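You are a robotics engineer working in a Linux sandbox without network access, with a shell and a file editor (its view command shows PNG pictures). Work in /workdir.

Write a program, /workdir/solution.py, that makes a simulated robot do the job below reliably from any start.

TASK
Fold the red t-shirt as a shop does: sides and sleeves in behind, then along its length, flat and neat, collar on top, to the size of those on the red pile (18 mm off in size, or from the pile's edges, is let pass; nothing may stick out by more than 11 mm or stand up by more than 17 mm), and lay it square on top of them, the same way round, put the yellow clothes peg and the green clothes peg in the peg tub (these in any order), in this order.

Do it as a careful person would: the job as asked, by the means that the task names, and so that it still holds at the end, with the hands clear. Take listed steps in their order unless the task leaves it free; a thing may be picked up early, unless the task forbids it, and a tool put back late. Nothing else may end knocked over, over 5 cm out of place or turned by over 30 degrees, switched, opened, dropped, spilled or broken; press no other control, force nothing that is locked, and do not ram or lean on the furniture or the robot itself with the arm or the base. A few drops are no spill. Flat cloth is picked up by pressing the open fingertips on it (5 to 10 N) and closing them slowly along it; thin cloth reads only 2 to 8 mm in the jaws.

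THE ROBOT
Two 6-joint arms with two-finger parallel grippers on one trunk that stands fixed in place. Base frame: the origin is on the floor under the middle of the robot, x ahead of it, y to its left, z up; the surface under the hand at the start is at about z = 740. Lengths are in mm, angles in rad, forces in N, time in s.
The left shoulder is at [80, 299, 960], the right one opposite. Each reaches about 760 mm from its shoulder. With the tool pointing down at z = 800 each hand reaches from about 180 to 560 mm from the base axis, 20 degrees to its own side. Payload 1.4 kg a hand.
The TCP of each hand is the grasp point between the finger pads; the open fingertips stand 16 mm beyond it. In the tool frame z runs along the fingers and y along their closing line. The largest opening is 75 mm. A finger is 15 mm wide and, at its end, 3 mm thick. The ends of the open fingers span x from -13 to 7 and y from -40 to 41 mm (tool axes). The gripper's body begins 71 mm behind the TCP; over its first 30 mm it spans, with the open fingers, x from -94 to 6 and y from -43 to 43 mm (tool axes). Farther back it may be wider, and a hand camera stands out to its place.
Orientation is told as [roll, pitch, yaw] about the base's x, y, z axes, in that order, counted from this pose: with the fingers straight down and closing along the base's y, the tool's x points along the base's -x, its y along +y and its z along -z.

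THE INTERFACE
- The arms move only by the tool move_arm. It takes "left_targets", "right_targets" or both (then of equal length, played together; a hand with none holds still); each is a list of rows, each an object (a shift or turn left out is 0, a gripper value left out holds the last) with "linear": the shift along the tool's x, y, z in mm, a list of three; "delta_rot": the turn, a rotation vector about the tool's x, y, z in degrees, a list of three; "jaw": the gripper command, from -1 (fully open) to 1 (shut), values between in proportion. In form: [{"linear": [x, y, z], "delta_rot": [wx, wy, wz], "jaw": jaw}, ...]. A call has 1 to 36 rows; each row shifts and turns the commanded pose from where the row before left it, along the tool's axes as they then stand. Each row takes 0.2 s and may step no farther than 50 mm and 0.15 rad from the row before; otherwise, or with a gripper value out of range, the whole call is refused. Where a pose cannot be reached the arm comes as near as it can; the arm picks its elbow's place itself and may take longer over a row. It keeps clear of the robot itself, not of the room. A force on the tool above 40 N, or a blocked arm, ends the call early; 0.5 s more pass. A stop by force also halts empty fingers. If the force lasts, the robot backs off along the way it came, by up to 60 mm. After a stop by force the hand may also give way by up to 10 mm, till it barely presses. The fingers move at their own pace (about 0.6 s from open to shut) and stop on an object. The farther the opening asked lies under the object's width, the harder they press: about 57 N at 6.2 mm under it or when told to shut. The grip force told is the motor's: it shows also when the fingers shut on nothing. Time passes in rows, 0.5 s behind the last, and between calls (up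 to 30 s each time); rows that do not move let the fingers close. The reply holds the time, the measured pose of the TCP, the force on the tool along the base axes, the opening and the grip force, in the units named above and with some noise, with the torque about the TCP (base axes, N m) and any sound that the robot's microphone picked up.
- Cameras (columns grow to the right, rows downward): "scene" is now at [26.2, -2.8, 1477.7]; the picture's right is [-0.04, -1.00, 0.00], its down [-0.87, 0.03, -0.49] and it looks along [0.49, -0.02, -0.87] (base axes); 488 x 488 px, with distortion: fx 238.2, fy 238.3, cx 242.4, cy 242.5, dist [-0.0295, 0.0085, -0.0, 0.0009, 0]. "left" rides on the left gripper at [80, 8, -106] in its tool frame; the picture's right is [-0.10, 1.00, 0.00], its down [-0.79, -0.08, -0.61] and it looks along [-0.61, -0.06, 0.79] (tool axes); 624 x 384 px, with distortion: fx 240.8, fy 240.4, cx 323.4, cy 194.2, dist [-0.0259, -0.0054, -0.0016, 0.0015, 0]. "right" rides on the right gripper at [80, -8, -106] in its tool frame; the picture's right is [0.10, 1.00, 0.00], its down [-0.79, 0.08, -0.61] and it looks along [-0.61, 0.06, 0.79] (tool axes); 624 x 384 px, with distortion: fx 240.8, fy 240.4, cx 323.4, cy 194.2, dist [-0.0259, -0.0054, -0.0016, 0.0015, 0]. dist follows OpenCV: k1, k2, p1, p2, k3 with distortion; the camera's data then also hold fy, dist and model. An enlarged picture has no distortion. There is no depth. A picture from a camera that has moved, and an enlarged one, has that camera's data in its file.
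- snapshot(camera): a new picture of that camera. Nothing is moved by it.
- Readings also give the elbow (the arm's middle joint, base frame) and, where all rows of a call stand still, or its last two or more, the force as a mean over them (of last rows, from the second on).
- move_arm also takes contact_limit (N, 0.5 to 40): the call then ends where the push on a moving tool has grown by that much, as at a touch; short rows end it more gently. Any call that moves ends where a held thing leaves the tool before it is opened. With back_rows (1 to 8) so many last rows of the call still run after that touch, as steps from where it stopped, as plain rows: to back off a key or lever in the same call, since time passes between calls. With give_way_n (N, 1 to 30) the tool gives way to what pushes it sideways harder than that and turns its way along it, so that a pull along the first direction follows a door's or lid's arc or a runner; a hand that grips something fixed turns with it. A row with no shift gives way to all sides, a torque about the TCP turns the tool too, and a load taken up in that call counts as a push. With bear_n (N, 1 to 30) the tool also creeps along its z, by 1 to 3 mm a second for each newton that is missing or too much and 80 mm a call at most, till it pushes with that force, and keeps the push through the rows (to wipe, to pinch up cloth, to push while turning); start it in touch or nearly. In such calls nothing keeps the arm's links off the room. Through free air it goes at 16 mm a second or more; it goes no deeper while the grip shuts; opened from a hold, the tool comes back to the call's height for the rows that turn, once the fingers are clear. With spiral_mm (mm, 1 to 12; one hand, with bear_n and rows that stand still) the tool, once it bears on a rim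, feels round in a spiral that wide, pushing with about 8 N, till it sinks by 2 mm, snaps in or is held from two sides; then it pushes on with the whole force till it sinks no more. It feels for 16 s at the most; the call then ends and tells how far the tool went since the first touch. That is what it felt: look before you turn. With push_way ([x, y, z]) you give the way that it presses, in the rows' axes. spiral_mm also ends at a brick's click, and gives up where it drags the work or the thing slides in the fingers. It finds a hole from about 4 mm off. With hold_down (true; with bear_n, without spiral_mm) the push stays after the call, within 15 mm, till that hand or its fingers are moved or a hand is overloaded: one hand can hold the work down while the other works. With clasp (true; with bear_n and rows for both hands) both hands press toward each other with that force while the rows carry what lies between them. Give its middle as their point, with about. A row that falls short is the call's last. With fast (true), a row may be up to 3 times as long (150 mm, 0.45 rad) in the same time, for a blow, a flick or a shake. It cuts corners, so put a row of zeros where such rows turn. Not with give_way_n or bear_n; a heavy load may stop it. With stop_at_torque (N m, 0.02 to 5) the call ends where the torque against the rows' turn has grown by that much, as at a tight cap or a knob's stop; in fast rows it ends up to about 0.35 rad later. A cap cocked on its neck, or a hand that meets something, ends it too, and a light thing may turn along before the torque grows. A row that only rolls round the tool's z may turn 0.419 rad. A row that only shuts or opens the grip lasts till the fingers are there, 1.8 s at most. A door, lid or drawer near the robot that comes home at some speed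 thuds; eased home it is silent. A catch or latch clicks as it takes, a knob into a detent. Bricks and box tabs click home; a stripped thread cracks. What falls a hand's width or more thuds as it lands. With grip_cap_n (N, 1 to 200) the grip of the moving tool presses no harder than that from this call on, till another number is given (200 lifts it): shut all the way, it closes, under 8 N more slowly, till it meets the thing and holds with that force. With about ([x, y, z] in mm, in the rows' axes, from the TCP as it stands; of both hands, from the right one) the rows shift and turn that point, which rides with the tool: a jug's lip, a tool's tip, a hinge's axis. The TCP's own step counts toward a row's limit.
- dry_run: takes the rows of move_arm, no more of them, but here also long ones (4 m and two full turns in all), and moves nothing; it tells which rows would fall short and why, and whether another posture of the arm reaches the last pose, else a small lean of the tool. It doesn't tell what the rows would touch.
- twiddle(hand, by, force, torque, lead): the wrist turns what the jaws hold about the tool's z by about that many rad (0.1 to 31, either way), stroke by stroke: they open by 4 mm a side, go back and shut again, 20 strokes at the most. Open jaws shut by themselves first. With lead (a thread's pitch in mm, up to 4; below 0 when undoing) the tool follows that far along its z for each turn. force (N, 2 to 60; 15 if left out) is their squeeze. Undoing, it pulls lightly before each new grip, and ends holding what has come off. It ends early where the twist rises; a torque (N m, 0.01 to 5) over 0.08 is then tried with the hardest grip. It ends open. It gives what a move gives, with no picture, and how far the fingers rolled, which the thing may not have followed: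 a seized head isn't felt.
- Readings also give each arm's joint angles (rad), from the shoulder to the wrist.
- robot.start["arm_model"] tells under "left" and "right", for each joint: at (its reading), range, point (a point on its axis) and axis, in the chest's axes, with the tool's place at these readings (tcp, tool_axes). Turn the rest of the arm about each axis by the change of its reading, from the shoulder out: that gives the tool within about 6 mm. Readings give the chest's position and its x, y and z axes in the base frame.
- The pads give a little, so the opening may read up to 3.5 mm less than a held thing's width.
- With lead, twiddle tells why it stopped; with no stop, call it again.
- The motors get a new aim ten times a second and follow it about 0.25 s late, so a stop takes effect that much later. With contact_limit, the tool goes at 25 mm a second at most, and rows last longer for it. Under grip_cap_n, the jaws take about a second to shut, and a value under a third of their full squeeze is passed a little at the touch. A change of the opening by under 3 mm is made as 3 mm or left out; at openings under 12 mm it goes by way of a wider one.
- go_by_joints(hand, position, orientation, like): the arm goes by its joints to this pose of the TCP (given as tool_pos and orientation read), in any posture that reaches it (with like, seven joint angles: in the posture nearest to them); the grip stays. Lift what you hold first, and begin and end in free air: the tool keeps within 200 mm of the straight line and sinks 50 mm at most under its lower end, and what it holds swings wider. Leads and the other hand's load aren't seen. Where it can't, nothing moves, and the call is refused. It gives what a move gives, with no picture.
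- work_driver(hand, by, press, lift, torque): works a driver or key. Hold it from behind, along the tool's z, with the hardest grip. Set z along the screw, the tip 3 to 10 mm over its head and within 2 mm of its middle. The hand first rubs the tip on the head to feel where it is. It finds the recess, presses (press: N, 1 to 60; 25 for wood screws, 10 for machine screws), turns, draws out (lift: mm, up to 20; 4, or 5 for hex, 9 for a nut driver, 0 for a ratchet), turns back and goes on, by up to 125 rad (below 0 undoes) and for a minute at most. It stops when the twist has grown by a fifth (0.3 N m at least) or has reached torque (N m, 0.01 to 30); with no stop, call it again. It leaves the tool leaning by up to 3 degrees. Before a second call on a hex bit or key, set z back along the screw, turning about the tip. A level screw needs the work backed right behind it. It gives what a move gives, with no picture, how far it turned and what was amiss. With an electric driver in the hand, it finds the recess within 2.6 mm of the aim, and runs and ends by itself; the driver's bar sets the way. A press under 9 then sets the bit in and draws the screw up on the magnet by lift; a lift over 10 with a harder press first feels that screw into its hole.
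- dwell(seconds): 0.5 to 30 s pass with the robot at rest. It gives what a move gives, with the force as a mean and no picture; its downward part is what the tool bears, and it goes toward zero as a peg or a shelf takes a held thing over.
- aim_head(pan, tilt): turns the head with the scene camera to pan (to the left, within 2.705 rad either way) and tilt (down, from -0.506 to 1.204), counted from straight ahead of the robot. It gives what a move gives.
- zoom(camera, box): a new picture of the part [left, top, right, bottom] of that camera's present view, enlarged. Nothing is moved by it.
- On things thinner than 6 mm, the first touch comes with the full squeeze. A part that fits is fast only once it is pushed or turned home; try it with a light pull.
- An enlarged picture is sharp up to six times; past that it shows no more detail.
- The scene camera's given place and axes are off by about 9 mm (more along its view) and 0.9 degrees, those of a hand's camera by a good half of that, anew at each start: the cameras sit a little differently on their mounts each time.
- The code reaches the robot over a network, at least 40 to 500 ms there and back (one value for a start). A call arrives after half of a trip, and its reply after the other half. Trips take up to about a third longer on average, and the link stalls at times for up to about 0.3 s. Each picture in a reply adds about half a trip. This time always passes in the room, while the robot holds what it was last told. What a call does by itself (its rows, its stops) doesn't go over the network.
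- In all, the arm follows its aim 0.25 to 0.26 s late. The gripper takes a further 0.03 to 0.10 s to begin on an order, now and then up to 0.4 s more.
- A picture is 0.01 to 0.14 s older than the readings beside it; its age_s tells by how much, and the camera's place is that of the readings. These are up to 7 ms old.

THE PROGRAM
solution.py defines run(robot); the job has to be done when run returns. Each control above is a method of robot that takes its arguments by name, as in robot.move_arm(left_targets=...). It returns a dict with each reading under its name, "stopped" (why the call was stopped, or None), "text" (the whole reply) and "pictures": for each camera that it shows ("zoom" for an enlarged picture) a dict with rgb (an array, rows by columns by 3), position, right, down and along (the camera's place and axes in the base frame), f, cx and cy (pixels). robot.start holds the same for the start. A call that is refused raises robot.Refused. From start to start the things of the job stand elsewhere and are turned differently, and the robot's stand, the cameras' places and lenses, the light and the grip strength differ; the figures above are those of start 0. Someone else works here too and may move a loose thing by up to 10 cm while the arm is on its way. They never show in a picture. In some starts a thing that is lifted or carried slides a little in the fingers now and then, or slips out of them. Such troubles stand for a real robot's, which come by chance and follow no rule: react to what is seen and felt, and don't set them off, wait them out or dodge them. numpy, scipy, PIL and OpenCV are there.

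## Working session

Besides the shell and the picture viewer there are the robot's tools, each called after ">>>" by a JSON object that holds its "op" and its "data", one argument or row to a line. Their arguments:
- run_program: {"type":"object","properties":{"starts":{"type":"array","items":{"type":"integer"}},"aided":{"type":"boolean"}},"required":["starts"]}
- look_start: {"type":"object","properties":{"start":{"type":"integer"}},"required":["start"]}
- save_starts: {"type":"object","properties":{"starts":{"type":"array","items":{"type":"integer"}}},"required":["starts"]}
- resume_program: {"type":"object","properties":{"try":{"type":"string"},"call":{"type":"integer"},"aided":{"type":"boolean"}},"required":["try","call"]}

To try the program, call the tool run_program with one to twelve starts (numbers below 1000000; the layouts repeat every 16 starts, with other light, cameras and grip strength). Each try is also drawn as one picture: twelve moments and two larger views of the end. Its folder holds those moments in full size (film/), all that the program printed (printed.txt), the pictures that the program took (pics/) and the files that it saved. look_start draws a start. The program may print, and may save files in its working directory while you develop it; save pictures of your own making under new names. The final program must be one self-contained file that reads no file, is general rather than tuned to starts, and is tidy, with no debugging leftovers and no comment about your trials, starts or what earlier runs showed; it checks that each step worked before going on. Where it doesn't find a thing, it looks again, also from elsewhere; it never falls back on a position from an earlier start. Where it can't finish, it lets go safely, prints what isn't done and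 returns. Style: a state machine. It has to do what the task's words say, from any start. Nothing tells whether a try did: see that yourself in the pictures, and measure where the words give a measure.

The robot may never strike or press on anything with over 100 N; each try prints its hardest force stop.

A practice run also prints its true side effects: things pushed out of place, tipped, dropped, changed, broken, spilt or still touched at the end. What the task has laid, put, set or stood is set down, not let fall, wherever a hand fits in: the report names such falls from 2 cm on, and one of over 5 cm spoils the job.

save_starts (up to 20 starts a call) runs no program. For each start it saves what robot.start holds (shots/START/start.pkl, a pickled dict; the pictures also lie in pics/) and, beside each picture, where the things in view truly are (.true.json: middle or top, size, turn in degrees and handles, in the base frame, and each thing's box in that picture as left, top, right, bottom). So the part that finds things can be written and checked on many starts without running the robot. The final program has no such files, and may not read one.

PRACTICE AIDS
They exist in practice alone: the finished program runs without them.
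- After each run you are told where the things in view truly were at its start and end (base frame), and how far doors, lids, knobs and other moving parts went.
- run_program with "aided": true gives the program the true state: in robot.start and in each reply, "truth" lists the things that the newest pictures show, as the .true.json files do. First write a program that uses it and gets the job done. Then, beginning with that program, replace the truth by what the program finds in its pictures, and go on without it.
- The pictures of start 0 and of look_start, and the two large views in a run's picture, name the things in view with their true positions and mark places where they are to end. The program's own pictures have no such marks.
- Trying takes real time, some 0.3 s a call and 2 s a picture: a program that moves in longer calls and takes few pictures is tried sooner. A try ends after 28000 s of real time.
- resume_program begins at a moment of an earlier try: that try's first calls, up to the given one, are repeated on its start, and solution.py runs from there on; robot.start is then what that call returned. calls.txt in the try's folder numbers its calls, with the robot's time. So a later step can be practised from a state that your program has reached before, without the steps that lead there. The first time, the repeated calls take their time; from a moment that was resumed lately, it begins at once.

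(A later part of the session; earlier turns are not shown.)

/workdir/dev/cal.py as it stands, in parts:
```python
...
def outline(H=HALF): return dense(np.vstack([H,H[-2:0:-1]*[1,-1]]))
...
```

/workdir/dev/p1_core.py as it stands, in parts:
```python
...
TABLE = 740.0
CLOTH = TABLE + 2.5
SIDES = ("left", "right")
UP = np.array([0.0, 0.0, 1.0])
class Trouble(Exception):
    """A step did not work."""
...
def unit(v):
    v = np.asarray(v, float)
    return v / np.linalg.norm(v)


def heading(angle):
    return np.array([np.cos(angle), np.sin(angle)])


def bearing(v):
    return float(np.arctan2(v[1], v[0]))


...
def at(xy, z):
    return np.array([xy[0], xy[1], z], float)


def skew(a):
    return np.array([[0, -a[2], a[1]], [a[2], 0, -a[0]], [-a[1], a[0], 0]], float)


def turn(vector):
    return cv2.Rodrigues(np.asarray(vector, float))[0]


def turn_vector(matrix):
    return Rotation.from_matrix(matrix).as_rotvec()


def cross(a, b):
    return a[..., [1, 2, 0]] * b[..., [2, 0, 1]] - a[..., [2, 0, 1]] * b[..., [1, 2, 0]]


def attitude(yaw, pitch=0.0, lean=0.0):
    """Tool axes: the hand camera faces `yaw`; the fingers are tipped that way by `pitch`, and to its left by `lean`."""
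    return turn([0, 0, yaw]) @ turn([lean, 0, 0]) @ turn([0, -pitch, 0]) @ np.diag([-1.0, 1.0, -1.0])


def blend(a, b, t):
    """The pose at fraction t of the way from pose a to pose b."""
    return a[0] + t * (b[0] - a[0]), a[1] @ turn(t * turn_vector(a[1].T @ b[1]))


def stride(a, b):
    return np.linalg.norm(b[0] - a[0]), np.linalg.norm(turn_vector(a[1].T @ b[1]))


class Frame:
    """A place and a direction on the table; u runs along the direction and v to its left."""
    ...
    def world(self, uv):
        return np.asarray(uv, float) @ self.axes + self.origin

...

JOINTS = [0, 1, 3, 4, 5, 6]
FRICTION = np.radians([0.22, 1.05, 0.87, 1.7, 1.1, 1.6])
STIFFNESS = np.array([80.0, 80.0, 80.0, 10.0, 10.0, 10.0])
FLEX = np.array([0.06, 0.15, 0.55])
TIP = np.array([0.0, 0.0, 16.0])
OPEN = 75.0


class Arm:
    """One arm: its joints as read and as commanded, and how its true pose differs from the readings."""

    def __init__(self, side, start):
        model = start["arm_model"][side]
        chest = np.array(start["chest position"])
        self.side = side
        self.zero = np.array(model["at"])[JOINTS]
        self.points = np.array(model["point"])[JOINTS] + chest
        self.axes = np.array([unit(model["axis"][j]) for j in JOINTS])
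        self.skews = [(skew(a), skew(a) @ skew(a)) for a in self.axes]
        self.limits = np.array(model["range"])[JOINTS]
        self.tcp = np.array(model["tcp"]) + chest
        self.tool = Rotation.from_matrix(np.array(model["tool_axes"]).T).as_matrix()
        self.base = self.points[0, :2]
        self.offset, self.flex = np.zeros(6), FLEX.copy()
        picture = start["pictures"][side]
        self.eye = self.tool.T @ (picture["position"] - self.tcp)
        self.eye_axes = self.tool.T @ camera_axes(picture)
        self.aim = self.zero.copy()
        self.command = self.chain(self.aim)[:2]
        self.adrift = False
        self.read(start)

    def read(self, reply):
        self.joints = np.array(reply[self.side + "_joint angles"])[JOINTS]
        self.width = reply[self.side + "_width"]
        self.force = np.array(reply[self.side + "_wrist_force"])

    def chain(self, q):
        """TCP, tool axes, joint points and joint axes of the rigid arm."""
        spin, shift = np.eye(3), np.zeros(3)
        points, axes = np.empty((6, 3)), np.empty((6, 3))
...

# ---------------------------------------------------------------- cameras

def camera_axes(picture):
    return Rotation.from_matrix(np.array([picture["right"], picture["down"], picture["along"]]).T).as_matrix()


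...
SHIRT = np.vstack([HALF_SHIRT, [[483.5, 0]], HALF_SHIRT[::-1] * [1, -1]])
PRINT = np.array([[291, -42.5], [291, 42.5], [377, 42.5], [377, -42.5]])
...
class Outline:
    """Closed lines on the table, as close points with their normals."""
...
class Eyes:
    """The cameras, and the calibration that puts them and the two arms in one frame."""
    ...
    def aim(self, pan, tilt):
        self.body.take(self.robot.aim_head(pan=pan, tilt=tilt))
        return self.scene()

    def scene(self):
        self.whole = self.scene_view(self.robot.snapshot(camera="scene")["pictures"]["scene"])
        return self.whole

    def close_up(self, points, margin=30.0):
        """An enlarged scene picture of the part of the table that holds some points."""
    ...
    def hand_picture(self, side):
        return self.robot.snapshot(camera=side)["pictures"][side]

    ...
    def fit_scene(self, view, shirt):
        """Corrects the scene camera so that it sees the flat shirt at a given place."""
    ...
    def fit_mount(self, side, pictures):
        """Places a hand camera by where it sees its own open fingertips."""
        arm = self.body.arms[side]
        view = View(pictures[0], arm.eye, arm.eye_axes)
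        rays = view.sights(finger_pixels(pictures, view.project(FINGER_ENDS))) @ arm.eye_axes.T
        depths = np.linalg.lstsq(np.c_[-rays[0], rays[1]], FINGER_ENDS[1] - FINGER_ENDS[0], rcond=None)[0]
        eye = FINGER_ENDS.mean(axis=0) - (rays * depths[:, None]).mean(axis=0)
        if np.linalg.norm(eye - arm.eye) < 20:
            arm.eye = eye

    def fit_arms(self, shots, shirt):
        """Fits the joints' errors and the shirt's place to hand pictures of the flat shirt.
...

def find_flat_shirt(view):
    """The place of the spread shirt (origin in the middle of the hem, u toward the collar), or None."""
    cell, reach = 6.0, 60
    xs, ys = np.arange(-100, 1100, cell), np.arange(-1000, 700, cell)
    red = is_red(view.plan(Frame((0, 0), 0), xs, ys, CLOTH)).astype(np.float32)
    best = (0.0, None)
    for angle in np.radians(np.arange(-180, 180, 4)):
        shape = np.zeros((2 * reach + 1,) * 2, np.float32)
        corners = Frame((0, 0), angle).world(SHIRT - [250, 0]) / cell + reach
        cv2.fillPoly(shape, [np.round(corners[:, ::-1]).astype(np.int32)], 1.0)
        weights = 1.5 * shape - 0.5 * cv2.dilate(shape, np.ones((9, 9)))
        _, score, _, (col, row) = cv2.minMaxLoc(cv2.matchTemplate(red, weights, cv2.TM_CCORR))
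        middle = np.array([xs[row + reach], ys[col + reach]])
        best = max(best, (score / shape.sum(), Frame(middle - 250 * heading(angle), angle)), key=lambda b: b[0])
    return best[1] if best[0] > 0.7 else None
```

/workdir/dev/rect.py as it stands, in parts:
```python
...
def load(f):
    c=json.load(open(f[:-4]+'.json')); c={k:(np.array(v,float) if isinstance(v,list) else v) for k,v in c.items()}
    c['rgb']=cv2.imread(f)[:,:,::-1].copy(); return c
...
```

```bash
cd /workdir; python3 - <<'E'
import sys; sys.path.insert(0,'dev')
from p1_core import *
import pickle
np.set_printoptions(precision=3,suppress=True,linewidth=220)
st=pickle.load(open('shots/0/start.pkl','rb'))
for s in SIDES:
    a=Arm(s,st); print(a.limits.T)
    for q in ([0,0,0,0,np.pi/2,0],[0,0,np.pi/2,0,np.pi/2,0],[0,0.5,1,1,np.pi/2,0]):
        t,R,P,A=a.chain(np.array(q,float)); print(q,'tcp',t,'z',R[:,2],'x',R[:,0]); print(P.T); 
    print(A.T)
E
python3 - <<'E'
import pickle
st,L=pickle.load(open('/workdir/runs/007_start0/log.pkl','rb'))
print([v for k,h,v in L if k=='move'][3]['r']['text'])
E
```

```text
[[-2.583 -1.536  0.035 -1.536  0.035 -2.059]
 [ 3.019  2.059  3.054  1.536  3.107  2.059]]
[0, 0, 0, 0, 1.5707963267948966, 0] tcp [  63.985  299.768 1709.353] z [-0. -0.  1.] x [ 1. -0.  0.]
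[[  60.      80.016   80.017   19.939  -19.564   20.008]
 [ 299.8    299.747  299.754  299.781  299.832  299.797]
 [ 919.1    960.    1223.998 1468.986 1542.976 1578.294]]
[0, 0, 1.5707963267948966, 0, 1.5707963267948966, 0] tcp [ 565.372  299.738 1240.031] z [ 1. -0.  0.] x [ 0.  0. -1.]
[[  60.      80.016   80.017  325.005  398.995  434.313]
 [ 299.8    299.747  299.754  299.763  299.807  299.773]
 [ 919.1    960.    1223.998 1284.076 1323.579 1284.007]]
[0, 0.5, 1, 1, 1.5707963267948966, 0] tcp [ 555.275  299.739 1050.008] z [ 0.599 -0.    -0.801] x [-0.801  0.    -0.599]
[[  60.      80.016  206.585  446.709  522.637  512.072]
 [ 299.8    299.747  299.746  299.756  299.8    299.768]
 [ 919.1    960.    1191.68  1268.937 1233.302 1181.324]]
[[ 0.     0.     0.     0.     0.801 -0.599]
 [ 0.     1.     1.     1.    -0.     0.   ]
 [-1.     0.     0.     0.     0.599  0.801]]
[[-2.583 -1.536  0.035 -1.536  0.035 -2.059]
 [ 3.019  2.059  3.054  1.536  3.107  2.059]]
[0, 0, 0, 0, 1.5707963267948966, 0] tcp [  64.018 -300.182 1709.356] z [ 0. -0.  1.] x [ 1. -0. -0.]
[[  60.      80.038   79.981   20.018  -19.467   20.072]
 [-300.2   -300.203 -300.206 -300.126 -300.178 -300.172]
 [ 919.1    960.    1223.994 1469.037 1543.038 1578.338]]
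[0, 0, 1.5707963267948966, 0, 1.5707963267948966, 0] tcp [ 565.343 -300.205 1239.957] z [ 1. -0. -0.] x [-0. -0. -1.]
[[  60.      80.038   79.981  325.024  399.025  434.325]
 [-300.2   -300.203 -300.206 -300.141 -300.198 -300.192]
 [ 919.1    960.    1223.994 1283.958 1323.442 1283.904]]
[0, 0.5, 1, 1, 1.5707963267948966, 0] tcp [ 555.314 -300.205 1049.988] z [ 0.598 -0.    -0.801] x [-0.801  0.    -0.598]
[[  60.      80.038  206.554  446.741  522.661  512.111]
 [-300.2   -300.203 -300.212 -300.146 -300.204 -300.196]
 [ 919.1    960.    1191.704 1268.851 1233.196 1181.253]]
[[ 0.     0.     0.     0.    -0.801  0.598]
 [ 0.     1.     1.     1.     0.    -0.   ]
 [ 1.     0.     0.     0.    -0.598 -0.801]]
time_s: 13.8
left_tool_pos: [269.2, 200.7, 928.0]
left_orientation: [0.007, 0.016, -0.304]
left_wrist_force: [3.0, -0.9, 0.4]
left_moment: [0.04, -0.03, -0.02]
left_width: 75.0
left_grasp_force: 0.1
left_joint angles: [0.424, 0.049, 0.0, 1.986, 1.122, 1.576, 0.12]
left_elbow: [90.2, 286.0, 1223.9]
right_tool_pos: [362.6, -220.1, 870.3]
right_orientation: [-0.142, -0.609, 0.808]
right_wrist_force: [1.9, 1.7, 0.6]
right_moment: [-0.02, 0.06, -0.03]
right_width: 75.0
right_grasp_force: 0.0
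right_joint angles: [0.218, -0.098, 0.0, 2.454, 0.19, 1.372, -0.483]
right_elbow: [54.0, -301.0, 1222.9]
right joints allow a turn about the tool's z of: [2.793, -1.571]
chest position: [0.0, -0.2, 960.0]
chest axes: [[1.0, 0.0, 0.0], [0.0, 1.0, 0.0], [0.0, 0.0, 1.0]]
head pan, tilt: [-0.298, 1.0]
```

```bash
cd /workdir; python3 - <<'E'
import re
s=open('dev/p1_core.py').read()
a=s.index('JOINTS = [0, 1, 3, 4, 5, 6]'); b=s.index('# ---------------------------------------------------------------- cameras')
new='''JOINTS = [0, 1, 3, 4, 5, 6]
FRICTION = np.radians([0.22, 1.05, 0.87, 1.7, 1.1, 1.6])
FLEX = np.array([0.06, 0.15, 0.55])
TIP = np.array([0.0, 0.0, 16.0])
OPEN = 75.0
SHOULDER_OUT, UPPER_ARM, FOREARM, FOREARM_BENT, WRIST, HAND, HAND_BENT = 20.0, 264.0, 252.3, 0.2404, 74.0, 182.4, 44.0


class Arm:
    """One arm: its joints as read and as commanded, and how its true pose differs from the readings."""

    def __init__(self, side, start):
        model = start["arm_model"][side]
        chest = np.array(start["chest position"])
        self.side = side
        self.zero = np.array(model["at"])[JOINTS]
        self.points = np.array(model["point"])[JOINTS] + chest
        self.axes = np.array([unit(model["axis"][j]) for j in JOINTS])
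        self.skews = [(skew(a), skew(a) @ skew(a)) for a in self.axes]
        self.limits = np.array(model["range"])[JOINTS] + [0.07, -0.07]
        self.limits[2, 0] = FOREARM_BENT + 0.3
        self.tcp = np.array(model["tcp"]) + chest
        self.tool = Rotation.from_matrix(np.array(model["tool_axes"]).T).as_matrix()
        self.base = self.points[0, :2]
        self.offset, self.flex = np.zeros(6), FLEX.copy()
        picture = start["pictures"][side]
        self.eye = self.tool.T @ (picture["position"] - self.tcp)
        self.eye_axes = self.tool.T @ camera_axes(picture)
        self.read(start)
        self.rest()

    def read(self, reply):
        self.joints = np.array(reply[self.side + "_joint angles"])[JOINTS]
        self.width = reply[self.side + "_width"]
        self.force = np.array(reply[self.side + "_wrist_force"])

    def rest(self):
        """Takes the arm's present readings for what it was last told."""
        self.aim, self.command = self.joints, self.chain(self.joints)[:2]

    def chain(self, q):
        """TCP, tool axes, joint points and joint axes of the rigid arm."""
        spin, shift = np.eye(3), np.zeros(3)
        points, axes = np.empty((6, 3)), np.empty((6, 3))
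        for j, angle in enumerate(q - self.zero):
            points[j], axes[j] = spin @ self.points[j] + shift, spin @ self.axes[j]
            spin = spin @ (np.eye(3) + np.sin(angle) * self.skews[j][0] + (1 - np.cos(angle)) * self.skews[j][1])
            shift = points[j] - spin @ self.points[j]
        return spin @ self.tcp + shift, spin @ self.tool, points, axes

    def unchain(self, point, tools):
        """Elbow-up joint angles of the rigid arm that put the fingertips at a point, for each of some attitudes."""
        x, z, sign = tools[..., 0], tools[..., 2], self.axes[0, 2]
        wrist = point - HAND_BENT * x - HAND * z - at(self.base, self.points[1, 2])
        facing = np.arctan2(wrist[:, 1], wrist[:, 0])
        out = np.c_[np.cos(facing), np.sin(facing), np.zeros(len(x))]
        tilt = np.arctan2(dot(z, out), -z[:, 2])
        level = -np.cos(tilt)[:, None] * out - np.sin(tilt)[:, None] * UP
        far, high = dot(wrist, out) - SHOULDER_OUT - WRIST * np.sin(tilt), wrist[:, 2] + WRIST * np.cos(tilt)
        elbow = np.arccos(np.clip((far ** 2 + high ** 2 - UPPER_ARM ** 2 - FOREARM ** 2)
                                  / (2 * UPPER_ARM * FOREARM), -1, 1))
        shoulder = np.arctan2(far, high) - np.arctan2(FOREARM * np.sin(elbow), UPPER_ARM + FOREARM * np.cos(elbow))
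        return np.c_[sign * facing, shoulder, elbow + FOREARM_BENT, np.pi - tilt - shoulder - elbow - FOREARM_BENT,
                     np.pi / 2 - sign * np.arcsin(dot(z, cross(UP, out))),
                     sign * np.arctan2(dot(x, cross(z, level)), dot(x, level))]

    def weight(self, q):
        """Torque of the arm's own weight about the shoulder, elbow and wrist, in N m."""
        tcp, tool, points, axes = self.chain(q)
        centres = np.array([(points[1] + points[2]) / 2, (points[2] + points[3]) / 2, points[3], points[4],
                            tcp + tool @ [-35, 0, -100]])
        masses = np.array([1.2, 1.0, 0.45, 0.4, 0.8]) * 9.81e-3
        return np.array([masses[j - 1:] @ cross(centres[j - 1:] - points[j], -UP) @ axes[j] for j in (1, 2, 3)])

    def bend(self, q):
        """True joint angles less the read ones."""
        return self.offset + np.radians(np.r_[0, self.flex * self.weight(q), 0, 0])

    def pose(self, q=None):
        """True pose of the point between the fingertips, at the present joint readings unless others are given."""
        q = self.joints if q is None else q
        tcp, tool = self.chain(q + self.bend(q))[:2]
        return tcp + tool @ TIP, tool

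    def goal(self):
        return self.pose(self.aim)

    def outward(self, point):
        return bearing(point[:2] - self.base)

    def solve(self, pose, yield_by=0.0, about=None):
        """Joint readings that bring the fingertips to a pose, or None.

        The hand tips outward (or about a given axis) as far as reaching the point needs, by yield_by at most.
        """
        point, tool = pose
        axis = at(heading(self.outward(point) - np.pi / 2), 0) if about is None else about
        tips = np.arange(0, yield_by + 0.01, 0.015)
        angles = self.unchain(point, Rotation.from_rotvec(tips[:, None] * axis).as_matrix() @ tool)
        chosen = angles[0]
        for _ in range(2):
            readings = angles - self.bend(chosen)
            good = ((readings > self.limits[:, 0]) & (readings < self.limits[:, 1])).all(axis=1)
            good &= angles[:, 2] > self.limits[2, 0]
            if not good.any():
                return None
            chosen = readings[np.argmax(good)]
        return chosen

    def reach(self, pose, yield_by=0.0):
        q = self.solve(pose, yield_by)
        if q is None:
            raise Trouble(f"the {self.side} hand cannot reach {np.round(pose[0])}")
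        return q


class Body:
    """Moves the arms along true poses, making up for the joints' friction."""

    def __init__(self, robot):
        self.robot = robot
        self.arms = {side: Arm(side, robot.start) for side in SIDES}

    def take(self, reply):
        for arm in self.arms.values():
            arm.read(reply)
        return reply

    def wait(self, seconds):
        return self.take(self.robot.dwell(seconds=seconds))

    def send(self, tracks, widths=None, **options):
        """Commands joint tracks of equal length as rows, with an opening for each row if given."""
        poses = {s: [self.arms[s].command] + [self.arms[s].chain(q)[:2] for q in tracks[s]] for s in tracks}
        rows, reached = {s: [] for s in tracks}, {s: [] for s in tracks}
        for i in range(len(next(iter(tracks.values())))):
            strides = [stride(poses[s][i], poses[s][i + 1]) for s in tracks]
            parts = int(max(max(length / 49, angle / 0.147) for length, angle in strides)) + 1
            for s in tracks:
                before = poses[s][i]
                for k in range(1, parts + 1):
                    after = blend(poses[s][i], poses[s][i + 1], k / parts)
                    row = {"linear": (before[1].T @ (after[0] - before[0])).tolist(),
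                           "delta_rot": np.degrees(turn_vector(before[1].T @ after[1])).tolist()}
                    if widths and s in widths:
                        row["jaw"] = jaw(widths[s][i])
                    rows[s].append(row)
                    reached[s].append(after)
                    before = after
        total = len(next(iter(rows.values())))
        for first in range(0, total, 36):
            reply = self.take(self.robot.move_arm(
                **{s + "_targets": rows[s][first:first + 36] for s in tracks}, **options))
            for s in tracks:
                self.arms[s].command = reached[s][min(first + 36, total) - 1]
            if reply["stopped"] or "out of reach" in reply["text"]:
                for s in tracks:
                    self.arms[s].rest()
                raise Trouble(reply["stopped"] or "a hand could not go all the way")
        return reply

    def run(self, tracks, widths=None, settle=True, **options):
        """Runs joint tracks, each joint commanded ahead by its friction for as long as it turns."""
        commands = {}
        for side, track in tracks.items():
            steps = np.diff([self.arms[side].aim] + list(track), axis=0)
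            commands[side] = list(track + FRICTION * np.clip(steps / 0.003, -1, 1))
            commands[side] += [commands[side][-1], track[-1]] if settle else [track[-1]]
        reply = self.send(commands, {s: list(w) + [w[-1]] * 2 for s, w in (widths or {}).items()}, **options)
        for side, track in tracks.items():
            self.arms[side].aim = track[-1]
        return reply

    def follow(self, paths, widths=None, yield_by=1.8, **options):
        """Takes the fingertips through poses, one a row. Where a pose is out of reach, the attitude gives."""
        tracks = {s: [self.arms[s].reach(pose, yield_by) for pose in paths[s]] for s in paths}
        return self.run(tracks, widths, **options)

    def glide(self, goals, step=25.0, widths=None, **options):
        """Straight lines to poses."""
        starts = {side: self.arms[side].goal() for side in goals}
        strides = [stride(starts[side], goals[side]) for side in goals]
        count = int(max(max(length / step, angle / 0.09) for length, angle in strides)) + 1
        paths = {s: [blend(starts[s], goals[s], (i + 1) / count) for i in range(count)] for s in goals}
        return self.follow(paths, {s: [w] * count for s, w in (widths or {}).items()}, **options)

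    def travel(self, goals, widths=None, **options):
        """Goes through free air by the joints, arching where the hand would dip on the way."""
        ends, count = {}, 1
        for side, goal in goals.items():
            arm = self.arms[side]
            ends[side] = arm.reach(goal, 1.0)
            length, angle = stride(arm.goal(), goal)
            count = max(count, int(max(length / 38, angle / 0.11, np.abs(ends[side] - arm.aim).max() / 0.12)) + 1)
        tracks = {}
        for side, goal in goals.items():
            arm, tracks[side] = self.arms[side], []
            floor = min(arm.goal()[0][2], goal[0][2])
            for i in range(1, count + 1):
                q = arm.aim + (ends[side] - arm.aim) * i / count
                point, tool = arm.pose(q)
                raised = arm.solve((at(point, floor), tool), 1.0) if point[2] < floor - 3 else None
                tracks[side].append(q if raised is None else raised)
        return self.run(tracks, {s: [w] * count for s, w in (widths or {}).items()}, **options)

    def grip(self, widths, **options):
        """Sets the openings, row by row, and leaves the arms as they are."""
        return self.take(self.robot.move_arm(
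            **{s + "_targets": [{"jaw": jaw(w)} for w in widths[s]] for s in widths}, **options))


def jaw(width):
    return float(np.clip(1 - 2 * width / OPEN, -1, 1))


'''
s=s[:a]+new+s[b:]
s=s.replace('''def cross(a, b):''','''def dot(a, b):
    return (a * b).sum(axis=-1)


def cross(a, b):''')
s=s.replace("if np.linalg.norm(eye - arm.eye) < 20:","if np.linalg.norm(eye - arm.eye) < 32:")
s=s.replace('''def find_flat_shirt(view):''','''def survey_poses(arm, shirt, corner, far_corner, count):
    """Varied poses low over a part of the table from which the hand's camera sees much of the shirt's outline."""
    chance = np.random.default_rng(7)
    marks = Outline([shirt.world(SHIRT), shirt.world(PRINT)]).points[::12]
    marks = np.c_[marks, np.full(len(marks), CLOTH)]
    poses = []
    for k in range(count):
        options = []
        for _ in range(10):
            point = at(chance.uniform(corner, far_corner), TABLE + chance.uniform(90, 330 if k % 4 == 3 else 150))
            yaw = arm.outward(point) + chance.uniform(-1.3, 1.3)
            q = arm.solve((point, attitude(yaw, *chance.uniform(-0.2, 0.2, 2))), 0.75)
            if q is not None:
                tool = arm.pose(q)[1]
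                local = (marks - point - tool @ (arm.eye - TIP)) @ tool @ arm.eye_axes
                flat = local[:, :2] / np.maximum(local[:, 2:], 1)
                seen = flat[(np.abs(flat[:, 0]) < 1.2) & (flat[:, 1] > -0.72) & (flat[:, 1] < -0.05)]
                if len(seen) > 8:
                    options.append((np.linalg.det(np.cov(seen.T)) * len(seen), (point, tool)))
        if options:
            poses.append(max(options, key=lambda option: option[0])[1])
    return sorted(poses, key=lambda pose: bearing(-pose[1][:2, 0]))


def find_flat_shirt(view):''')
open('dev/p1_core.py','w').write(s)
E
cat > dev/t_ik.py <<'E'
import sys,time; sys.path.insert(0,'dev')
from p1_core import *
import pickle
np.set_printoptions(precision=3,suppress=True,linewidth=220)
st=pickle.load(open('shots/0/start.pkl','rb')); rng=np.random.default_rng(0)
for s in SIDES:
    a=Arm(s,st); a.offset=rng.normal(0,0.03,6); E=[]; t=time.time()
    for i in range(200):
        p=np.array([rng.uniform(250,650),rng.uniform(-400,400),rng.uniform(742,1100)]); R=attitude(a.outward(p)+rng.uniform(-1.5,1.5),*rng.uniform(-.3,.3,2))
        q=a.solve((p,R),1.8)
        if q is not None: P=a.pose(q); E.append([np.linalg.norm(P[0]-p),stride((p,R),P)[1]])
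    E=np.array(E); print(s,len(E),E.max(0),np.percentile(E[:,1],[10,25,50]),(time.time()-t)/200)
    t=time.time(); P=survey_poses(a,Frame((197,-104),0),(280,-350 if s=='right' else -180),(580,60 if s=='right' else 170),14)
    print(time.time()-t); 
    for p,R in P: print(p.round(),round(np.degrees(bearing(-R[:2,0]))),round(np.degrees(np.arccos(-R[2,2]))))
E
python3 dev/t_ik.py
```

```text
left 188 [0.193 1.77 ] [0.    0.075 0.323] 0.0005982458591461181
0.08330512046813965
[367. -73. 845.] -115 6
[380. -41. 842.] -113 12
[ 449.   15. 1054.] -106 23
[354. -42. 844.] -105 10
[357. -27. 859.] -101 3
[ 319. -152.  884.] -94 17
[462.  43. 871.] -85 3
[501.  58. 890.] -80 11
[371. -23. 886.] -80 10
[457. 101. 962.] -72 8
[360.   4. 847.] -42 3
[356. -24. 860.] -41 13
[382. -69. 857.] -30 8
[506. -38. 883.] 26 19
right 186 [0.204 1.755] [0.    0.    0.315] 0.0005826365947723389
0.08262872695922852
[ 522. -223.  877.] -63 10
[462. -88. 871.] -24 3
[501. -72. 890.] -24 10
[ 479. -104.  876.] -19 14
[457. -21. 962.] -11 14
[520. -69. 843.] -7 14
[ 317. -278.  882.] 3 8
[ 360. -134.  847.] 31 3
[284. -92. 878.] 45 8
[ 452. -334. 1022.] 65 13
[446. -35. 846.] 70 2
[433.  -3. 868.] 74 6
[ 391. -112.  887.] 87 6
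[309. -52. 877.] 94 5
```

```bash
cd /workdir; python3 - <<'E'
s=open('dev/p1_core.py').read()
old=s[s.index("    poses = []\n    for k in range(count):"):s.index("            yaw = arm.outward(point) + chance")]
new='''    poses = []
    for k in range(count):
        share = np.array([k * 0.618 % 1, (k + 0.5) / count])
        point = at(corner + share * np.subtract(far_corner, corner), TABLE + (280 if k % 4 == 2 else 100))
        options = []
        for _ in range(6):
'''
s=s.replace(old,new)
s=s.replace('''"""Varied poses low over''','''"""Varied poses over''')
open('dev/p1_core.py','w').write(s)
E
cat > dev/devlog.py <<'E'


# ================================================================ DEV
import pickle, time
np.set_printoptions(precision=1, suppress=True, linewidth=200)
LOGF = open('log.txt', 'a')
def log(*a):
    print(*a, file=LOGF, flush=True)
class Spy:
    def __init__(self, robot):
        self._r = robot; self.start = robot.start; self.Refused = robot.Refused; self.n = 0; self.t = robot.start.get('time_s', 0); self.truth = robot.start.get('truth')
    def __getattr__(self, name):
        f = getattr(self._r, name)
        def g(**k):
            r = f(**k); self.n += 1
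            rows = max([len(v) for kk, v in k.items() if kk.endswith('targets')] + [0])
            opts = {kk: v for kk, v in k.items() if not kk.endswith('targets')}
            t = r.get('time_s', self.t); self.t = t
            if r.get('truth'): self.truth = r['truth']
            extra = [l for l in r['text'].split('\n') if not l.startswith(('left', 'right', 'chest', 'head', 'time_s', 'truth'))]
            st = ''
            if 'left_width' in r and name in ('move_arm', 'dwell', 'go_by_joints'):
                st = ' '.join(f"{s[0]}:w{r[s+'_width']} F{r[s+'_wrist_force']}" for s in SIDES if s + '_targets' in k or name != 'move_arm')
            log(f"  #{self.n} t={t} {name} {rows or ''} {opts or ''} {st} {r['stopped'] or ''} {' | '.join(extra)[:300] if name not in ('snapshot','zoom') else ''}")
            self.last = r
            return r
        return g
def save_pic(name, rgb):
    cv2.imwrite(name + '.jpg', rgb[:, :, ::-1], [cv2.IMWRITE_JPEG_QUALITY, 93])
def layout_of(robot):
    H = [(197,-104),(188,-188),(248,-257),(234,-245),(234,-295),(264,-282),(184,-245),(200,-200),(234,-95),(194,-100),(184,-245),(234,-245),(284,-195),(234,-245),(192,-98),(256,-90)]
    T = {t['name']: t for t in robot.start['truth']}
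    C = np.array(T['red t-shirt']['own_corners'])[:2, :2].mean(0)
    c = [i for i, h in enumerate(H) if np.linalg.norm(C - h) < 3]
    if len(c) > 1:
        g = T['green clothes peg']['centre'][0]
        c = [{342: 3, 269: 11, 379: 13, 281: 6, 301: 10}[min((342, 269, 379, 281, 301), key=lambda v: abs(v - g))]]
    return c[0]
E
cat > dev/e2.py <<'E'
PARK = {"left": (np.array([270., 200, 930]), attitude(-0.3)), "right": (np.array([230., -520, 930]), attitude(-0.7))}
def err(body, side):
    a = body.arms[side]; p, R = a.pose(); g, G = a.goal()
    return f"{side} err {p-g} dq {np.degrees(a.joints-a.aim)}"
def calibrate(body, eyes):
    body.travel(PARK)
    view = eyes.aim(-0.3, 1.0)
    shirt = find_flat_shirt(view)
    close = eyes.close_up(shirt.world(SHIRT))
    shots = []
    yc = shirt.origin[1]
    for side, a, b in (("right", (280, max(yc - 250, -480)), (600, 40)), ("left", (270, -190), (540, min(yc + 330, 170)))):
        arm = body.arms[side]
        for pose in survey_poses(arm, shirt, a, b, 14):
            body.travel({side: pose})
            log(err(body, side))
            shots.append((side, arm.joints, eyes.hand_picture(side)))
        body.travel({side: PARK[side]})
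        eyes.fit_mount(side, [p for s, q, p in shots if s == side])
    shirt, mis = eyes.fit_arms(shots, shirt)
    eyes.fit_scene(close, shirt)
    log('misfit', mis); log('shirt', shirt.origin, np.degrees(shirt.angle))
    pickle.dump((body.robot.start, shots, close), open('cal.pkl', 'wb'))
    eyes.scene()
    return shirt
def pinch(body, poses, openings, closing, press=7, still=5, **opt):
    body.travel({s: (p + [0, 0, 35], R) for s, (p, R) in poses.items()}, widths=openings)
    body.glide({s: (p + [0, 0, 5], R) for s, (p, R) in poses.items()}, step=15)
    for s in poses: log(err(body, s))
    body.grip({s: [openings[s]] * still for s in poses}, bear_n=press)
    for s in poses: log('touch', s, body.arms[s].pose()[0] - poses[s][0])
    body.grip({s: list(np.linspace(openings[s], 0, closing + 1)[1:]) for s in poses}, bear_n=press, **opt)
    for s in poses:
        log('closed', s, body.arms[s].pose()[0] - poses[s][0], body.arms[s].width)
        body.arms[s].rest()
def run(robot):
    lay = layout_of(robot); robot = Spy(robot)
    body = Body(robot); eyes = Eyes(body); L, R = body.arms['left'], body.arms['right']
    shirt = calibrate(body, eyes)
    T = [t for t in robot.start['truth'] if t['name'] == 'red t-shirt'][0]
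    log('true hem', np.array(T['own_corners'])[:2, :2].mean(0), T['neck'], 'est neck', shirt.world([483.5, 0]))
    V = {0: (10, -1.2, 40, 455, 40, 4), 1: (25, -0.75, 40, 455, 40, 2), 3: (18, -0.2, 40, 455, 40, 6), 6: (10, -1.2, 50, 440, 55, 1), 7: (8, -1.2, 30, 455, 30, 3), 4: (30, -0.3, 60, 420, 60, 4)}[lay]
    uL, yawL, wL, uR, wR, closing = V
    def level(arm, p, yaw):
        for pitch in np.arange(0, 0.8, 0.03):
            if arm.solve((p, attitude(yaw, pitch))) is not None and arm.solve((p + [0, 0, 35], attitude(yaw, pitch))) is not None: return p, attitude(yaw, pitch + 0.03)
    pL, pR = at(shirt.world([uL, 107]), CLOTH), at(shirt.world([uR, 107]), CLOTH)
    poses = {'left': level(L, pL, yawL), 'right': level(R, pR, 0.6 * R.outward(pR))}
    log(poses)
    pinch(body, poses, {'left': wL, 'right': wR}, closing)
    log(robot.dry_run(left_targets=[{'linear': [0, 0, -2000]}])['text'][:700])
    def shot(name, hands=()):
        save_pic(name, eyes.close_up(np.array([[200, 200], [750, -500]]), 60).rgb)
        for s in hands: save_pic(name + s, eyes.hand_picture(s)['rgb'])
    shot('a0', SIDES)
    g = {s: body.arms[s].goal() for s in SIDES}
    body.glide({s: (g[s][0] + [0, 0, 70], g[s][1]) for s in SIDES})
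    for s in SIDES: log(err(body, s))
    shot('a1', SIDES)
    g = {s: body.arms[s].goal() for s in SIDES}
    span = np.linalg.norm((g['right'][0] - g['left'][0])[:2]) - (wL / 2 * abs(np.sin(yawL))) + 6
    mid0 = (g['right'][0] + g['left'][0]) / 2; ang0 = bearing(g['right'][0] - g['left'][0])
    yhem = {0: 130, 1: 50, 3: -10, 6: 10, 7: 0, 4: -20}[lay]
    mid1 = np.array([700, yhem - uL - span / 2, 1135.]); mid2 = np.array([260, mid1[1], 752.])
    end = {'left': attitude(max(yawL - np.pi / 2, -2.3)), 'right': attitude(-1.3)}
    def hands(mid, ang, tools):
        return {s: (mid + k * span / 2 * at(heading(ang), 0), tools[s]) for s, k in (('left', -1), ('right', 1))}
    n = 18; path = []
    for t in np.arange(1, n + 1) / n:
        mid = mid0 + (mid1 - mid0) * np.array([t ** 1.5, t, min(1, t * 1.4)])
        path.append(hands(mid, ang0 + (-np.pi / 2 - ang0) * t, {s: blend(g[s], (g[s][0], end[s]), t)[1] for s in SIDES}))
    body.follow({s: [p[s] for p in path] for s in SIDES})
    for s in SIDES: log(err(body, s))
    save_pic('a2', eyes.scene().rgb)
    n = 18; path = []
    for t in np.arange(1, n + 1) / n:
        mid = mid1 + (mid2 - mid1) * np.array([t, t, t ** 1.15])
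        path.append(hands(mid, -np.pi / 2, end))
    body.follow({s: [p[s] for p in path[:9]] for s in SIDES}, settle=False)
    save_pic('a3', eyes.scene().rgb)
    body.follow({s: [p[s] for p in path[9:]] for s in SIDES})
    for s in SIDES: log(err(body, s))
    shot('a4')
    body.grip({s: [25] for s in SIDES})
    g = {s: body.arms[s].goal() for s in SIDES}
    body.glide({s: (g[s][0] + [-10, 0, 80], g[s][1]) for s in SIDES})
    body.travel(PARK)
    shot('a5')
    pickle.dump(eyes.close_up(np.array([[200, 200], [750, -500]]), 20), open('a5.pkl', 'wb'))
    print('t', robot.t)
E
cat dev/p1_core.py dev/devlog.py dev/e2.py > solution.py
cat > dev/fake.py <<'E'
"""kinematic stand-in to catch coding errors before a real run"""
import sys,pickle,numpy as np,importlib.util,os,json,glob
def load(path='/workdir/solution.py'):
    sp=importlib.util.spec_from_file_location('sol',path); m=importlib.util.module_from_spec(sp); sys.modules['sol']=m; sp.loader.exec_module(m); return m
class Fake:
    class Refused(Exception): pass
    def __init__(s,m,st):
        s.m=m; s.start=st; s.A={h:m.Arm(h,st) for h in m.SIDES}; s.cmd={h:s.A[h].command for h in s.A}; s.r={k:v for k,v in st.items() if k!='arm_model'}; s.r.update(text='',stopped=None,time_s=0.); s.trace=[]
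    def move_arm(s,**k):
        n=0
        for h in s.A:
            rows=k.get(h+'_targets',[]); n=max(n,len(rows)); assert len(rows)<=36
            for row in rows:
                p,R=s.cmd[h]; d=np.array(row.get('linear',[0,0,0.])); w=np.radians(row.get('delta_rot',[0,0,0.]))
                assert np.linalg.norm(d)<=50 and np.linalg.norm(w)<=0.15
                s.cmd[h]=p,R=p+R@d,R@s.m.turn(w)
                q=s.A[h].unchain(p+R@s.m.TIP,R[None])[0]
                s.r[h+'_joint angles']=list(np.r_[q[:2],0,q[2:]])
                if 'jaw' in row: s.r[h+'_width']=max(3,(1-row['jaw'])*37.5)
        s.r['time_s']+=0.2*n+0.5
        return dict(s.r)
    def __getattr__(s,name):
        def f(**k):
            r=dict(s.r); P=dict(s.start['pictures']); P['zoom']=P['scene']; r['pictures']=P; return r
        return f
E
cat > dev/t_fake.py <<'E'
import sys; sys.path.insert(0,'/workdir/dev')
from fake import *
os.makedirs('/tmp/f',exist_ok=True); os.chdir('/tmp/f'); open('log.txt','w')
m=load()
for s in map(int,sys.argv[1:]):
    st=pickle.load(open(f'/workdir/shots/{s}/start.pkl','rb'))
    T={}
    for f in glob.glob(f'/workdir/shots/{s}/pics/*.true.json'):
        for t in json.load(open(f))['things']: T[t['name']]=t
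    st['truth']=list(T.values()); t=T['red t-shirt']; hem=np.array(t['own_corners'])[:2,:2].mean(0)
    m.find_flat_shirt=lambda v: m.Frame(hem,m.bearing(np.array(t['neck'][:2])-hem))
    m.Eyes.fit_arms=lambda self,shots,shirt:(shirt,0); m.Eyes.fit_scene=lambda *a:0; m.Eyes.fit_mount=lambda *a:0
    try: m.run(Fake(m,st))
    except Exception as e:
        import traceback; print(s,traceback.format_exc()[-500:])
E
python3 dev/t_fake.py 0 1 3 4 6 7; tail -42 /tmp/f/log.txt | cut -c1-150
```

```text
t 112.2
t 108.00000000000003
t 106.80000000000005
t 106.40000000000005
t 107.6
t 111.2
true hem [ 199.5 -199.5] [683.0, -189.0, 742.0] est neck [ 682.9 -189. ]
{'left': (array([205.2, -92.4, 742.5]), array([[-0.4,  0.9,  0. ],
       [ 0.9,  0.4, -0. ],
       [-0. ,  0. , -1. ]])), 'right': (array([652.1, -82.6, 742.5]), array([[-0.8, -0.2,  0.6],
       [-0.2,  1. ,  0.1],
       [-0.6,  0. , -0.8]]))}
  #64 t=87.4 move_arm 21  l:w30.0 F[0.4, -0.3, -0.3] r:w30.0 F[0.4, 0.1, 0.5]  
  #65 t=88.9 move_arm 5  l:w30.0 F[0.4, -0.3, -0.3] r:w30.0 F[0.4, 0.1, 0.5]  
left err [-0.   0.1  0. ] dq [-0. -0.  0. -0. -0.  0.]
right err [-0.1 -0.   0.1] dq [ 0.  -0.1  0.1 -0.1  0.   0. ]
  #66 t=90.4 move_arm 5 {'bear_n': 7} l:w30.0 F[0.4, -0.3, -0.3] r:w30.0 F[0.4, 0.1, 0.5]  
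touch left [-0.1  0.2  5.1]
touch right [-0.2 -0.   5.2]
  #67 t=91.5 move_arm 3 {'bear_n': 7} l:w3 F[0.4, -0.3, -0.3] r:w3 F[0.4, 0.1, 0.5]  
closed left [-0.1  0.2  5.1] 3
closed right [-0.2 -0.   5.2] 3
  #68 t=91.5 dry_run 1    

  #69 t=91.5 zoom  {'camera': 'scene', 'box': [125, 119, 338, 331]}   
  #70 t=91.5 snapshot  {'camera': 'left'}   
  #71 t=91.5 snapshot  {'camera': 'right'}   
  #72 t=93.0 move_arm 5  l:w3 F[0.4, -0.3, -0.3] r:w3 F[0.4, 0.1, 0.5]  
left err [-0. -0. -0.] dq [ 0.  0. -0. -0.  0.  0.]
right err [ 0. -0. -0.] dq [-0.  0. -0.  0. -0. -0.]
  #73 t=93.0 zoom  {'camera': 'scene', 'box': [125, 119, 338, 331]}   
  #74 t=93.0 snapshot  {'camera': 'left'}   
  #75 t=93.0 snapshot  {'camera': 'right'}   
  #76 t=98.3 move_arm 24  l:w3 F[0.4, -0.3, -0.3] r:w3 F[0.4, 0.1, 0.5]  
left err [-0.  -0.1 -0. ] dq [ 0. -0.  0. -0. -0.  0.]
right err [ 0.1  0.  -0. ] dq [ 0.   0.  -0.1  0.   0.   0. ]
  #77 t=98.3 snapshot  {'camera': 'scene'}   
  #78 t=101.39999999999999 move_arm 13  l:w3 F[0.4, -0.3, -0.3] r:w3 F[0.4, 0.1, 0.5]  
  #79 t=101.39999999999999 snapshot  {'camera': 'scene'}   
  #80 t=104.1 move_arm 11  l:w3 F[0.4, -0.3, -0.3] r:w3 F[0.4, 0.1, 0.5]  
left err [0. 0. 0.] dq [-0. -0. -0.  0.  0. -0.]
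right err [ 0.1 -0.   0.1] dq [ 0. -0. -0.  0.  0.  0.]
  #81 t=104.1 zoom  {'camera': 'scene', 'box': [125, 119, 338, 331]}   
  #82 t=104.8 move_arm 1  l:w25.0 F[0.4, -0.3, -0.3] r:w25.0 F[0.4, 0.1, 0.5]  
  #83 t=106.5 move_arm 6  l:w25.0 F[0.4, -0.3, -0.3] r:w25.0 F[0.4, 0.1, 0.5]  
  #84 t=111.2 move_arm 21  l:w25.0 F[0.4, -0.3, -0.3] r:w25.0 F[0.4, 0.1, 0.5]  
  #85 t=111.2 zoom  {'camera': 'scene', 'box': [125, 119, 338, 331]}   
  #86 t=111.2 zoom  {'camera': 'scene', 'box': [139, 126, 326, 314]}   
```

```bash
cd /workdir; python3 - <<'E'
s=open('dev/e2.py').read()
s=s.replace("V = {0: (10, -1.2, 40, 455, 40, 4), 1: (25, -0.75, 40, 455, 40, 2), 3: (18, -0.2, 40, 455, 40, 6), 6: (10, -1.2, 50, 440, 55, 1), 7: (8, -1.2, 30, 455, 30, 3), 4: (30, -0.3, 60, 420, 60, 4)}[lay]",
"V = {0: (10, -1.2, 40, 450, 40, 4), 1: (25, -0.9, 40, 455, 40, 2), 3: (10, -0.9, 40, 455, 40, 6), 6: (10, -1.3, 50, 440, 55, 1), 7: (5, -1.3, 30, 455, 30, 3), 4: (38, -1.2, 60, 420, 60, 4)}[lay]")
s=s.replace("def level(arm, p, yaw):\n        for pitch in np.arange(0, 0.8, 0.03):","def level(arm, p, yaw):\n        for pitch in np.arange(0.45, 0.8, 0.03):")
s=s.replace("    body.travel({s: (p + [0, 0, 35], R) for s, (p, R) in poses.items()}, widths=openings)\n","    for s in ('right', 'left'): body.travel({s: (poses[s][0] + [0, 0, 35], poses[s][1])}, widths={s: openings[s]})\n")
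s=s.replace("def run(robot):\n","def run(robot):\n    try: run1(robot)\n    except Trouble as e:\n        print('trouble', e); log('trouble', e); robot.snapshot(camera='scene')\ndef run1(robot):\n")
open('dev/e2.py','w').write(s)
E
cat dev/p1_core.py dev/devlog.py dev/e2.py > solution.py; python3 dev/t_fake.py 0 1 3 4 6 7
```

```text
t 115.7
t 110.10000000000002
t 110.50000000000006
t 110.50000000000003
t 110.89999999999999
t 114.3
```

>>> {"op": "run_program", "data": {
  "starts": [0,1,3,4,6,7],
  "aided": true
}}

```text
start 0: the program ran to its end; ended at 47 s after 32 calls; force stops 0; side effects: none; picture: runs/008_start0/film.png
truly, at the start (base frame, mm): red t-shirt middle [457.0, -104.0, 742.0], its own corners (two of the hem, then the upper outer ends) [[197.0, 78.0, 742.0], [197.0, -286.0, 743.0], [584.0, -378.0, 742.0], [584.0, 170.0, 742.0]], the middle of its top edge [681.0, -104.0, 742.0], 100% lying open; yellow clothes peg middle [304.0, 363.0, 748.0], turned 162.0 degrees; tub top [435.0, 290.0, 744.0], turned -90.0 degrees; green clothes peg middle [339.0, 225.0, 748.0], turned -67.0 degrees; peg tub middle [435.0, 290.0, 760.0], turned -90.0 degrees
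truly, at the end (base frame, mm): red t-shirt middle [457.0, -104.0, 742.0], its own corners (two of the hem, then the upper outer ends) [[197.0, 78.0, 742.0], [197.0, -286.0, 743.0], [584.0, -378.0, 742.0], [584.0, 170.0, 742.0]], the middle of its top edge [681.0, -104.0, 742.0], 100% lying open; yellow clothes peg middle [304.0, 363.0, 748.0], turned 162.0 degrees; tub top [435.0, 290.0, 744.0], turned -90.0 degrees; green clothes peg middle [339.0, 225.0, 748.0], turned -67.0 degrees; peg tub middle [435.0, 290.0, 760.0], turned -90.0 degrees
trouble a hand could not go all the way

start 1: the program ran to its end; ended at 41 s after 26 calls; force stops 0; side effects: none; picture: runs/008_start1/film.png
truly, at the start (base frame, mm): red t-shirt middle [448.0, -185.0, 742.0], its own corners (two of the hem, then the upper outer ends) [[186.0, -6.0, 742.0], [191.0, -371.0, 743.0], [578.0, -458.0, 742.0], [571.0, 91.0, 742.0]], the middle of its top edge [672.0, -182.0, 742.0], 100% lying open; yellow clothes peg middle [345.0, 145.0, 748.0], turned -109.0 degrees; tub top [435.0, 190.0, 744.0], turned -90.0 degrees; green clothes peg middle [238.0, 128.0, 748.0], turned 124.0 degrees; peg tub middle [435.0, 190.0, 760.0], turned -90.0 degrees
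truly, at the end (base frame, mm): red t-shirt middle [448.0, -185.0, 742.0], its own corners (two of the hem, then the upper outer ends) [[186.0, -6.0, 742.0], [191.0, -371.0, 743.0], [578.0, -458.0, 742.0], [571.0, 91.0, 742.0]], the middle of its top edge [672.0, -182.0, 742.0], 100% lying open; yellow clothes peg middle [345.0, 145.0, 748.0], turned -109.0 degrees; tub top [435.0, 190.0, 744.0], turned -90.0 degrees; green clothes peg middle [238.0, 128.0, 748.0], turned 124.0 degrees; peg tub middle [435.0, 190.0, 760.0], turned -90.0 degrees
trouble a hand could not go all the way

start 3: the program ran to its end; ended at 40 s after 30 calls; force stops 0; side effects: none; picture: runs/008_start3/film.png
truly, at the start (base frame, mm): red t-shirt middle [494.0, -245.0, 742.0], its own corners (two of the hem, then the upper outer ends) [[234.0, -63.0, 742.0], [234.0, -427.0, 743.0], [621.0, -520.0, 743.0], [621.0, 29.0, 743.0]], the middle of its top edge [718.0, -245.0, 742.0], 100% lying open; yellow clothes peg middle [335.0, 137.0, 748.0], turned -81.0 degrees; tub top [485.0, 140.0, 744.0], turned -90.0 degrees; green clothes peg middle [342.0, 43.0, 748.0], turned -178.0 degrees; peg tub middle [485.0, 140.0, 760.0], turned -90.0 degrees
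truly, at the end (base frame, mm): red t-shirt middle [494.0, -245.0, 742.0], its own corners (two of the hem, then the upper outer ends) [[234.0, -63.0, 742.0], [234.0, -427.0, 743.0], [621.0, -520.0, 743.0], [621.0, 29.0, 743.0]], the middle of its top edge [718.0, -245.0, 742.0], 100% lying open; yellow clothes peg middle [335.0, 137.0, 748.0], turned -81.0 degrees; tub top [485.0, 140.0, 744.0], turned -90.0 degrees; green clothes peg middle [342.0, 43.0, 748.0], turned -178.0 degrees; peg tub middle [485.0, 140.0, 760.0], turned -90.0 degrees
trouble a hand could not go all the way

start 4: the program ran to its end; ended at 42 s after 32 calls; force stops 0; side effects: none; picture: runs/008_start4/film.png
truly, at the start (base frame, mm): red t-shirt middle [494.0, -295.0, 742.0], its own corners (two of the hem, then the upper outer ends) [[234.0, -113.0, 742.0], [234.0, -477.0, 743.0], [621.0, -569.0, 743.0], [621.0, -21.0, 743.0]], the middle of its top edge [718.0, -295.0, 742.0], 100% lying open; yellow clothes peg middle [322.0, 144.0, 748.0], turned -77.0 degrees; tub top [485.0, 90.0, 744.0], turned -90.0 degrees; green clothes peg middle [310.0, 54.0, 748.0], turned -146.0 degrees; peg tub middle [485.0, 90.0, 760.0], turned -90.0 degrees
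truly, at the end (base frame, mm): red t-shirt middle [494.0, -295.0, 742.0], its own corners (two of the hem, then the upper outer ends) [[234.0, -113.0, 742.0], [234.0, -477.0, 743.0], [621.0, -569.0, 743.0], [621.0, -21.0, 743.0]], the middle of its top edge [718.0, -295.0, 742.0], 100% lying open; yellow clothes peg middle [322.0, 144.0, 748.0], turned -77.0 degrees; tub top [485.0, 90.0, 744.0], turned -90.0 degrees; green clothes peg middle [310.0, 54.0, 748.0], turned -146.0 degrees; peg tub middle [485.0, 90.0, 760.0], turned -90.0 degrees
trouble a hand could not go all the way

start 6: the program ran to its end; ended at 50 s after 30 calls; force stops 0; side effects: none; picture: runs/008_start6/film.png
truly, at the start (base frame, mm): red t-shirt middle [444.0, -245.0, 742.0], its own corners (two of the hem, then the upper outer ends) [[184.0, -63.0, 742.0], [184.0, -427.0, 743.0], [571.0, -520.0, 743.0], [571.0, 29.0, 743.0]], the middle of its top edge [668.0, -245.0, 742.0], 100% lying open; yellow clothes peg middle [217.0, 217.0, 748.0], turned -1.0 degrees; tub top [435.0, 140.0, 744.0], turned -90.0 degrees; green clothes peg middle [281.0, 74.0, 748.0], turned 4.0 degrees; peg tub middle [435.0, 140.0, 760.0], turned -90.0 degrees
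truly, at the end (base frame, mm): red t-shirt middle [444.0, -245.0, 742.0], its own corners (two of the hem, then the upper outer ends) [[184.0, -63.0, 742.0], [184.0, -427.0, 743.0], [571.0, -520.0, 743.0], [571.0, 29.0, 743.0]], the middle of its top edge [668.0, -245.0, 742.0], 100% lying open; yellow clothes peg middle [217.0, 217.0, 748.0], turned -1.0 degrees; tub top [435.0, 140.0, 744.0], turned -90.0 degrees; green clothes peg middle [281.0, 74.0, 748.0], turned 4.0 degrees; peg tub middle [435.0, 140.0, 760.0], turned -90.0 degrees
trouble a hand could not go all the way

start 7: the program ran to its end; ended at 42 s after 26 calls; force stops 0; side effects: none; picture: runs/008_start7/film.png
truly, at the start (base frame, mm): red t-shirt middle [459.0, -194.0, 742.0], its own corners (two of the hem, then the upper outer ends) [[196.0, -17.0, 742.0], [203.0, -382.0, 743.0], [591.0, -466.0, 743.0], [580.0, 83.0, 742.0]], the middle of its top edge [683.0, -189.0, 742.0], 100% lying open; yellow clothes peg middle [282.0, 242.0, 748.0], turned 173.0 degrees; tub top [435.0, 190.0, 744.0], turned -90.0 degrees; green clothes peg middle [350.0, 44.0, 748.0], turned -141.0 degrees; peg tub middle [435.0, 190.0, 760.0], turned -90.0 degrees
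truly, at the end (base frame, mm): red t-shirt middle [459.0, -194.0, 742.0], its own corners (two of the hem, then the upper outer ends) [[196.0, -17.0, 742.0], [203.0, -382.0, 743.0], [591.0, -466.0, 743.0], [580.0, 83.0, 742.0]], the middle of its top edge [683.0, -189.0, 742.0], 100% lying open; yellow clothes peg middle [282.0, 242.0, 748.0], turned 173.0 degrees; tub top [435.0, 190.0, 744.0], turned -90.0 degrees; green clothes peg middle [350.0, 44.0, 748.0], turned -141.0 degrees; peg tub middle [435.0, 190.0, 760.0], turned -90.0 degrees
trouble a hand could not go all the way
```

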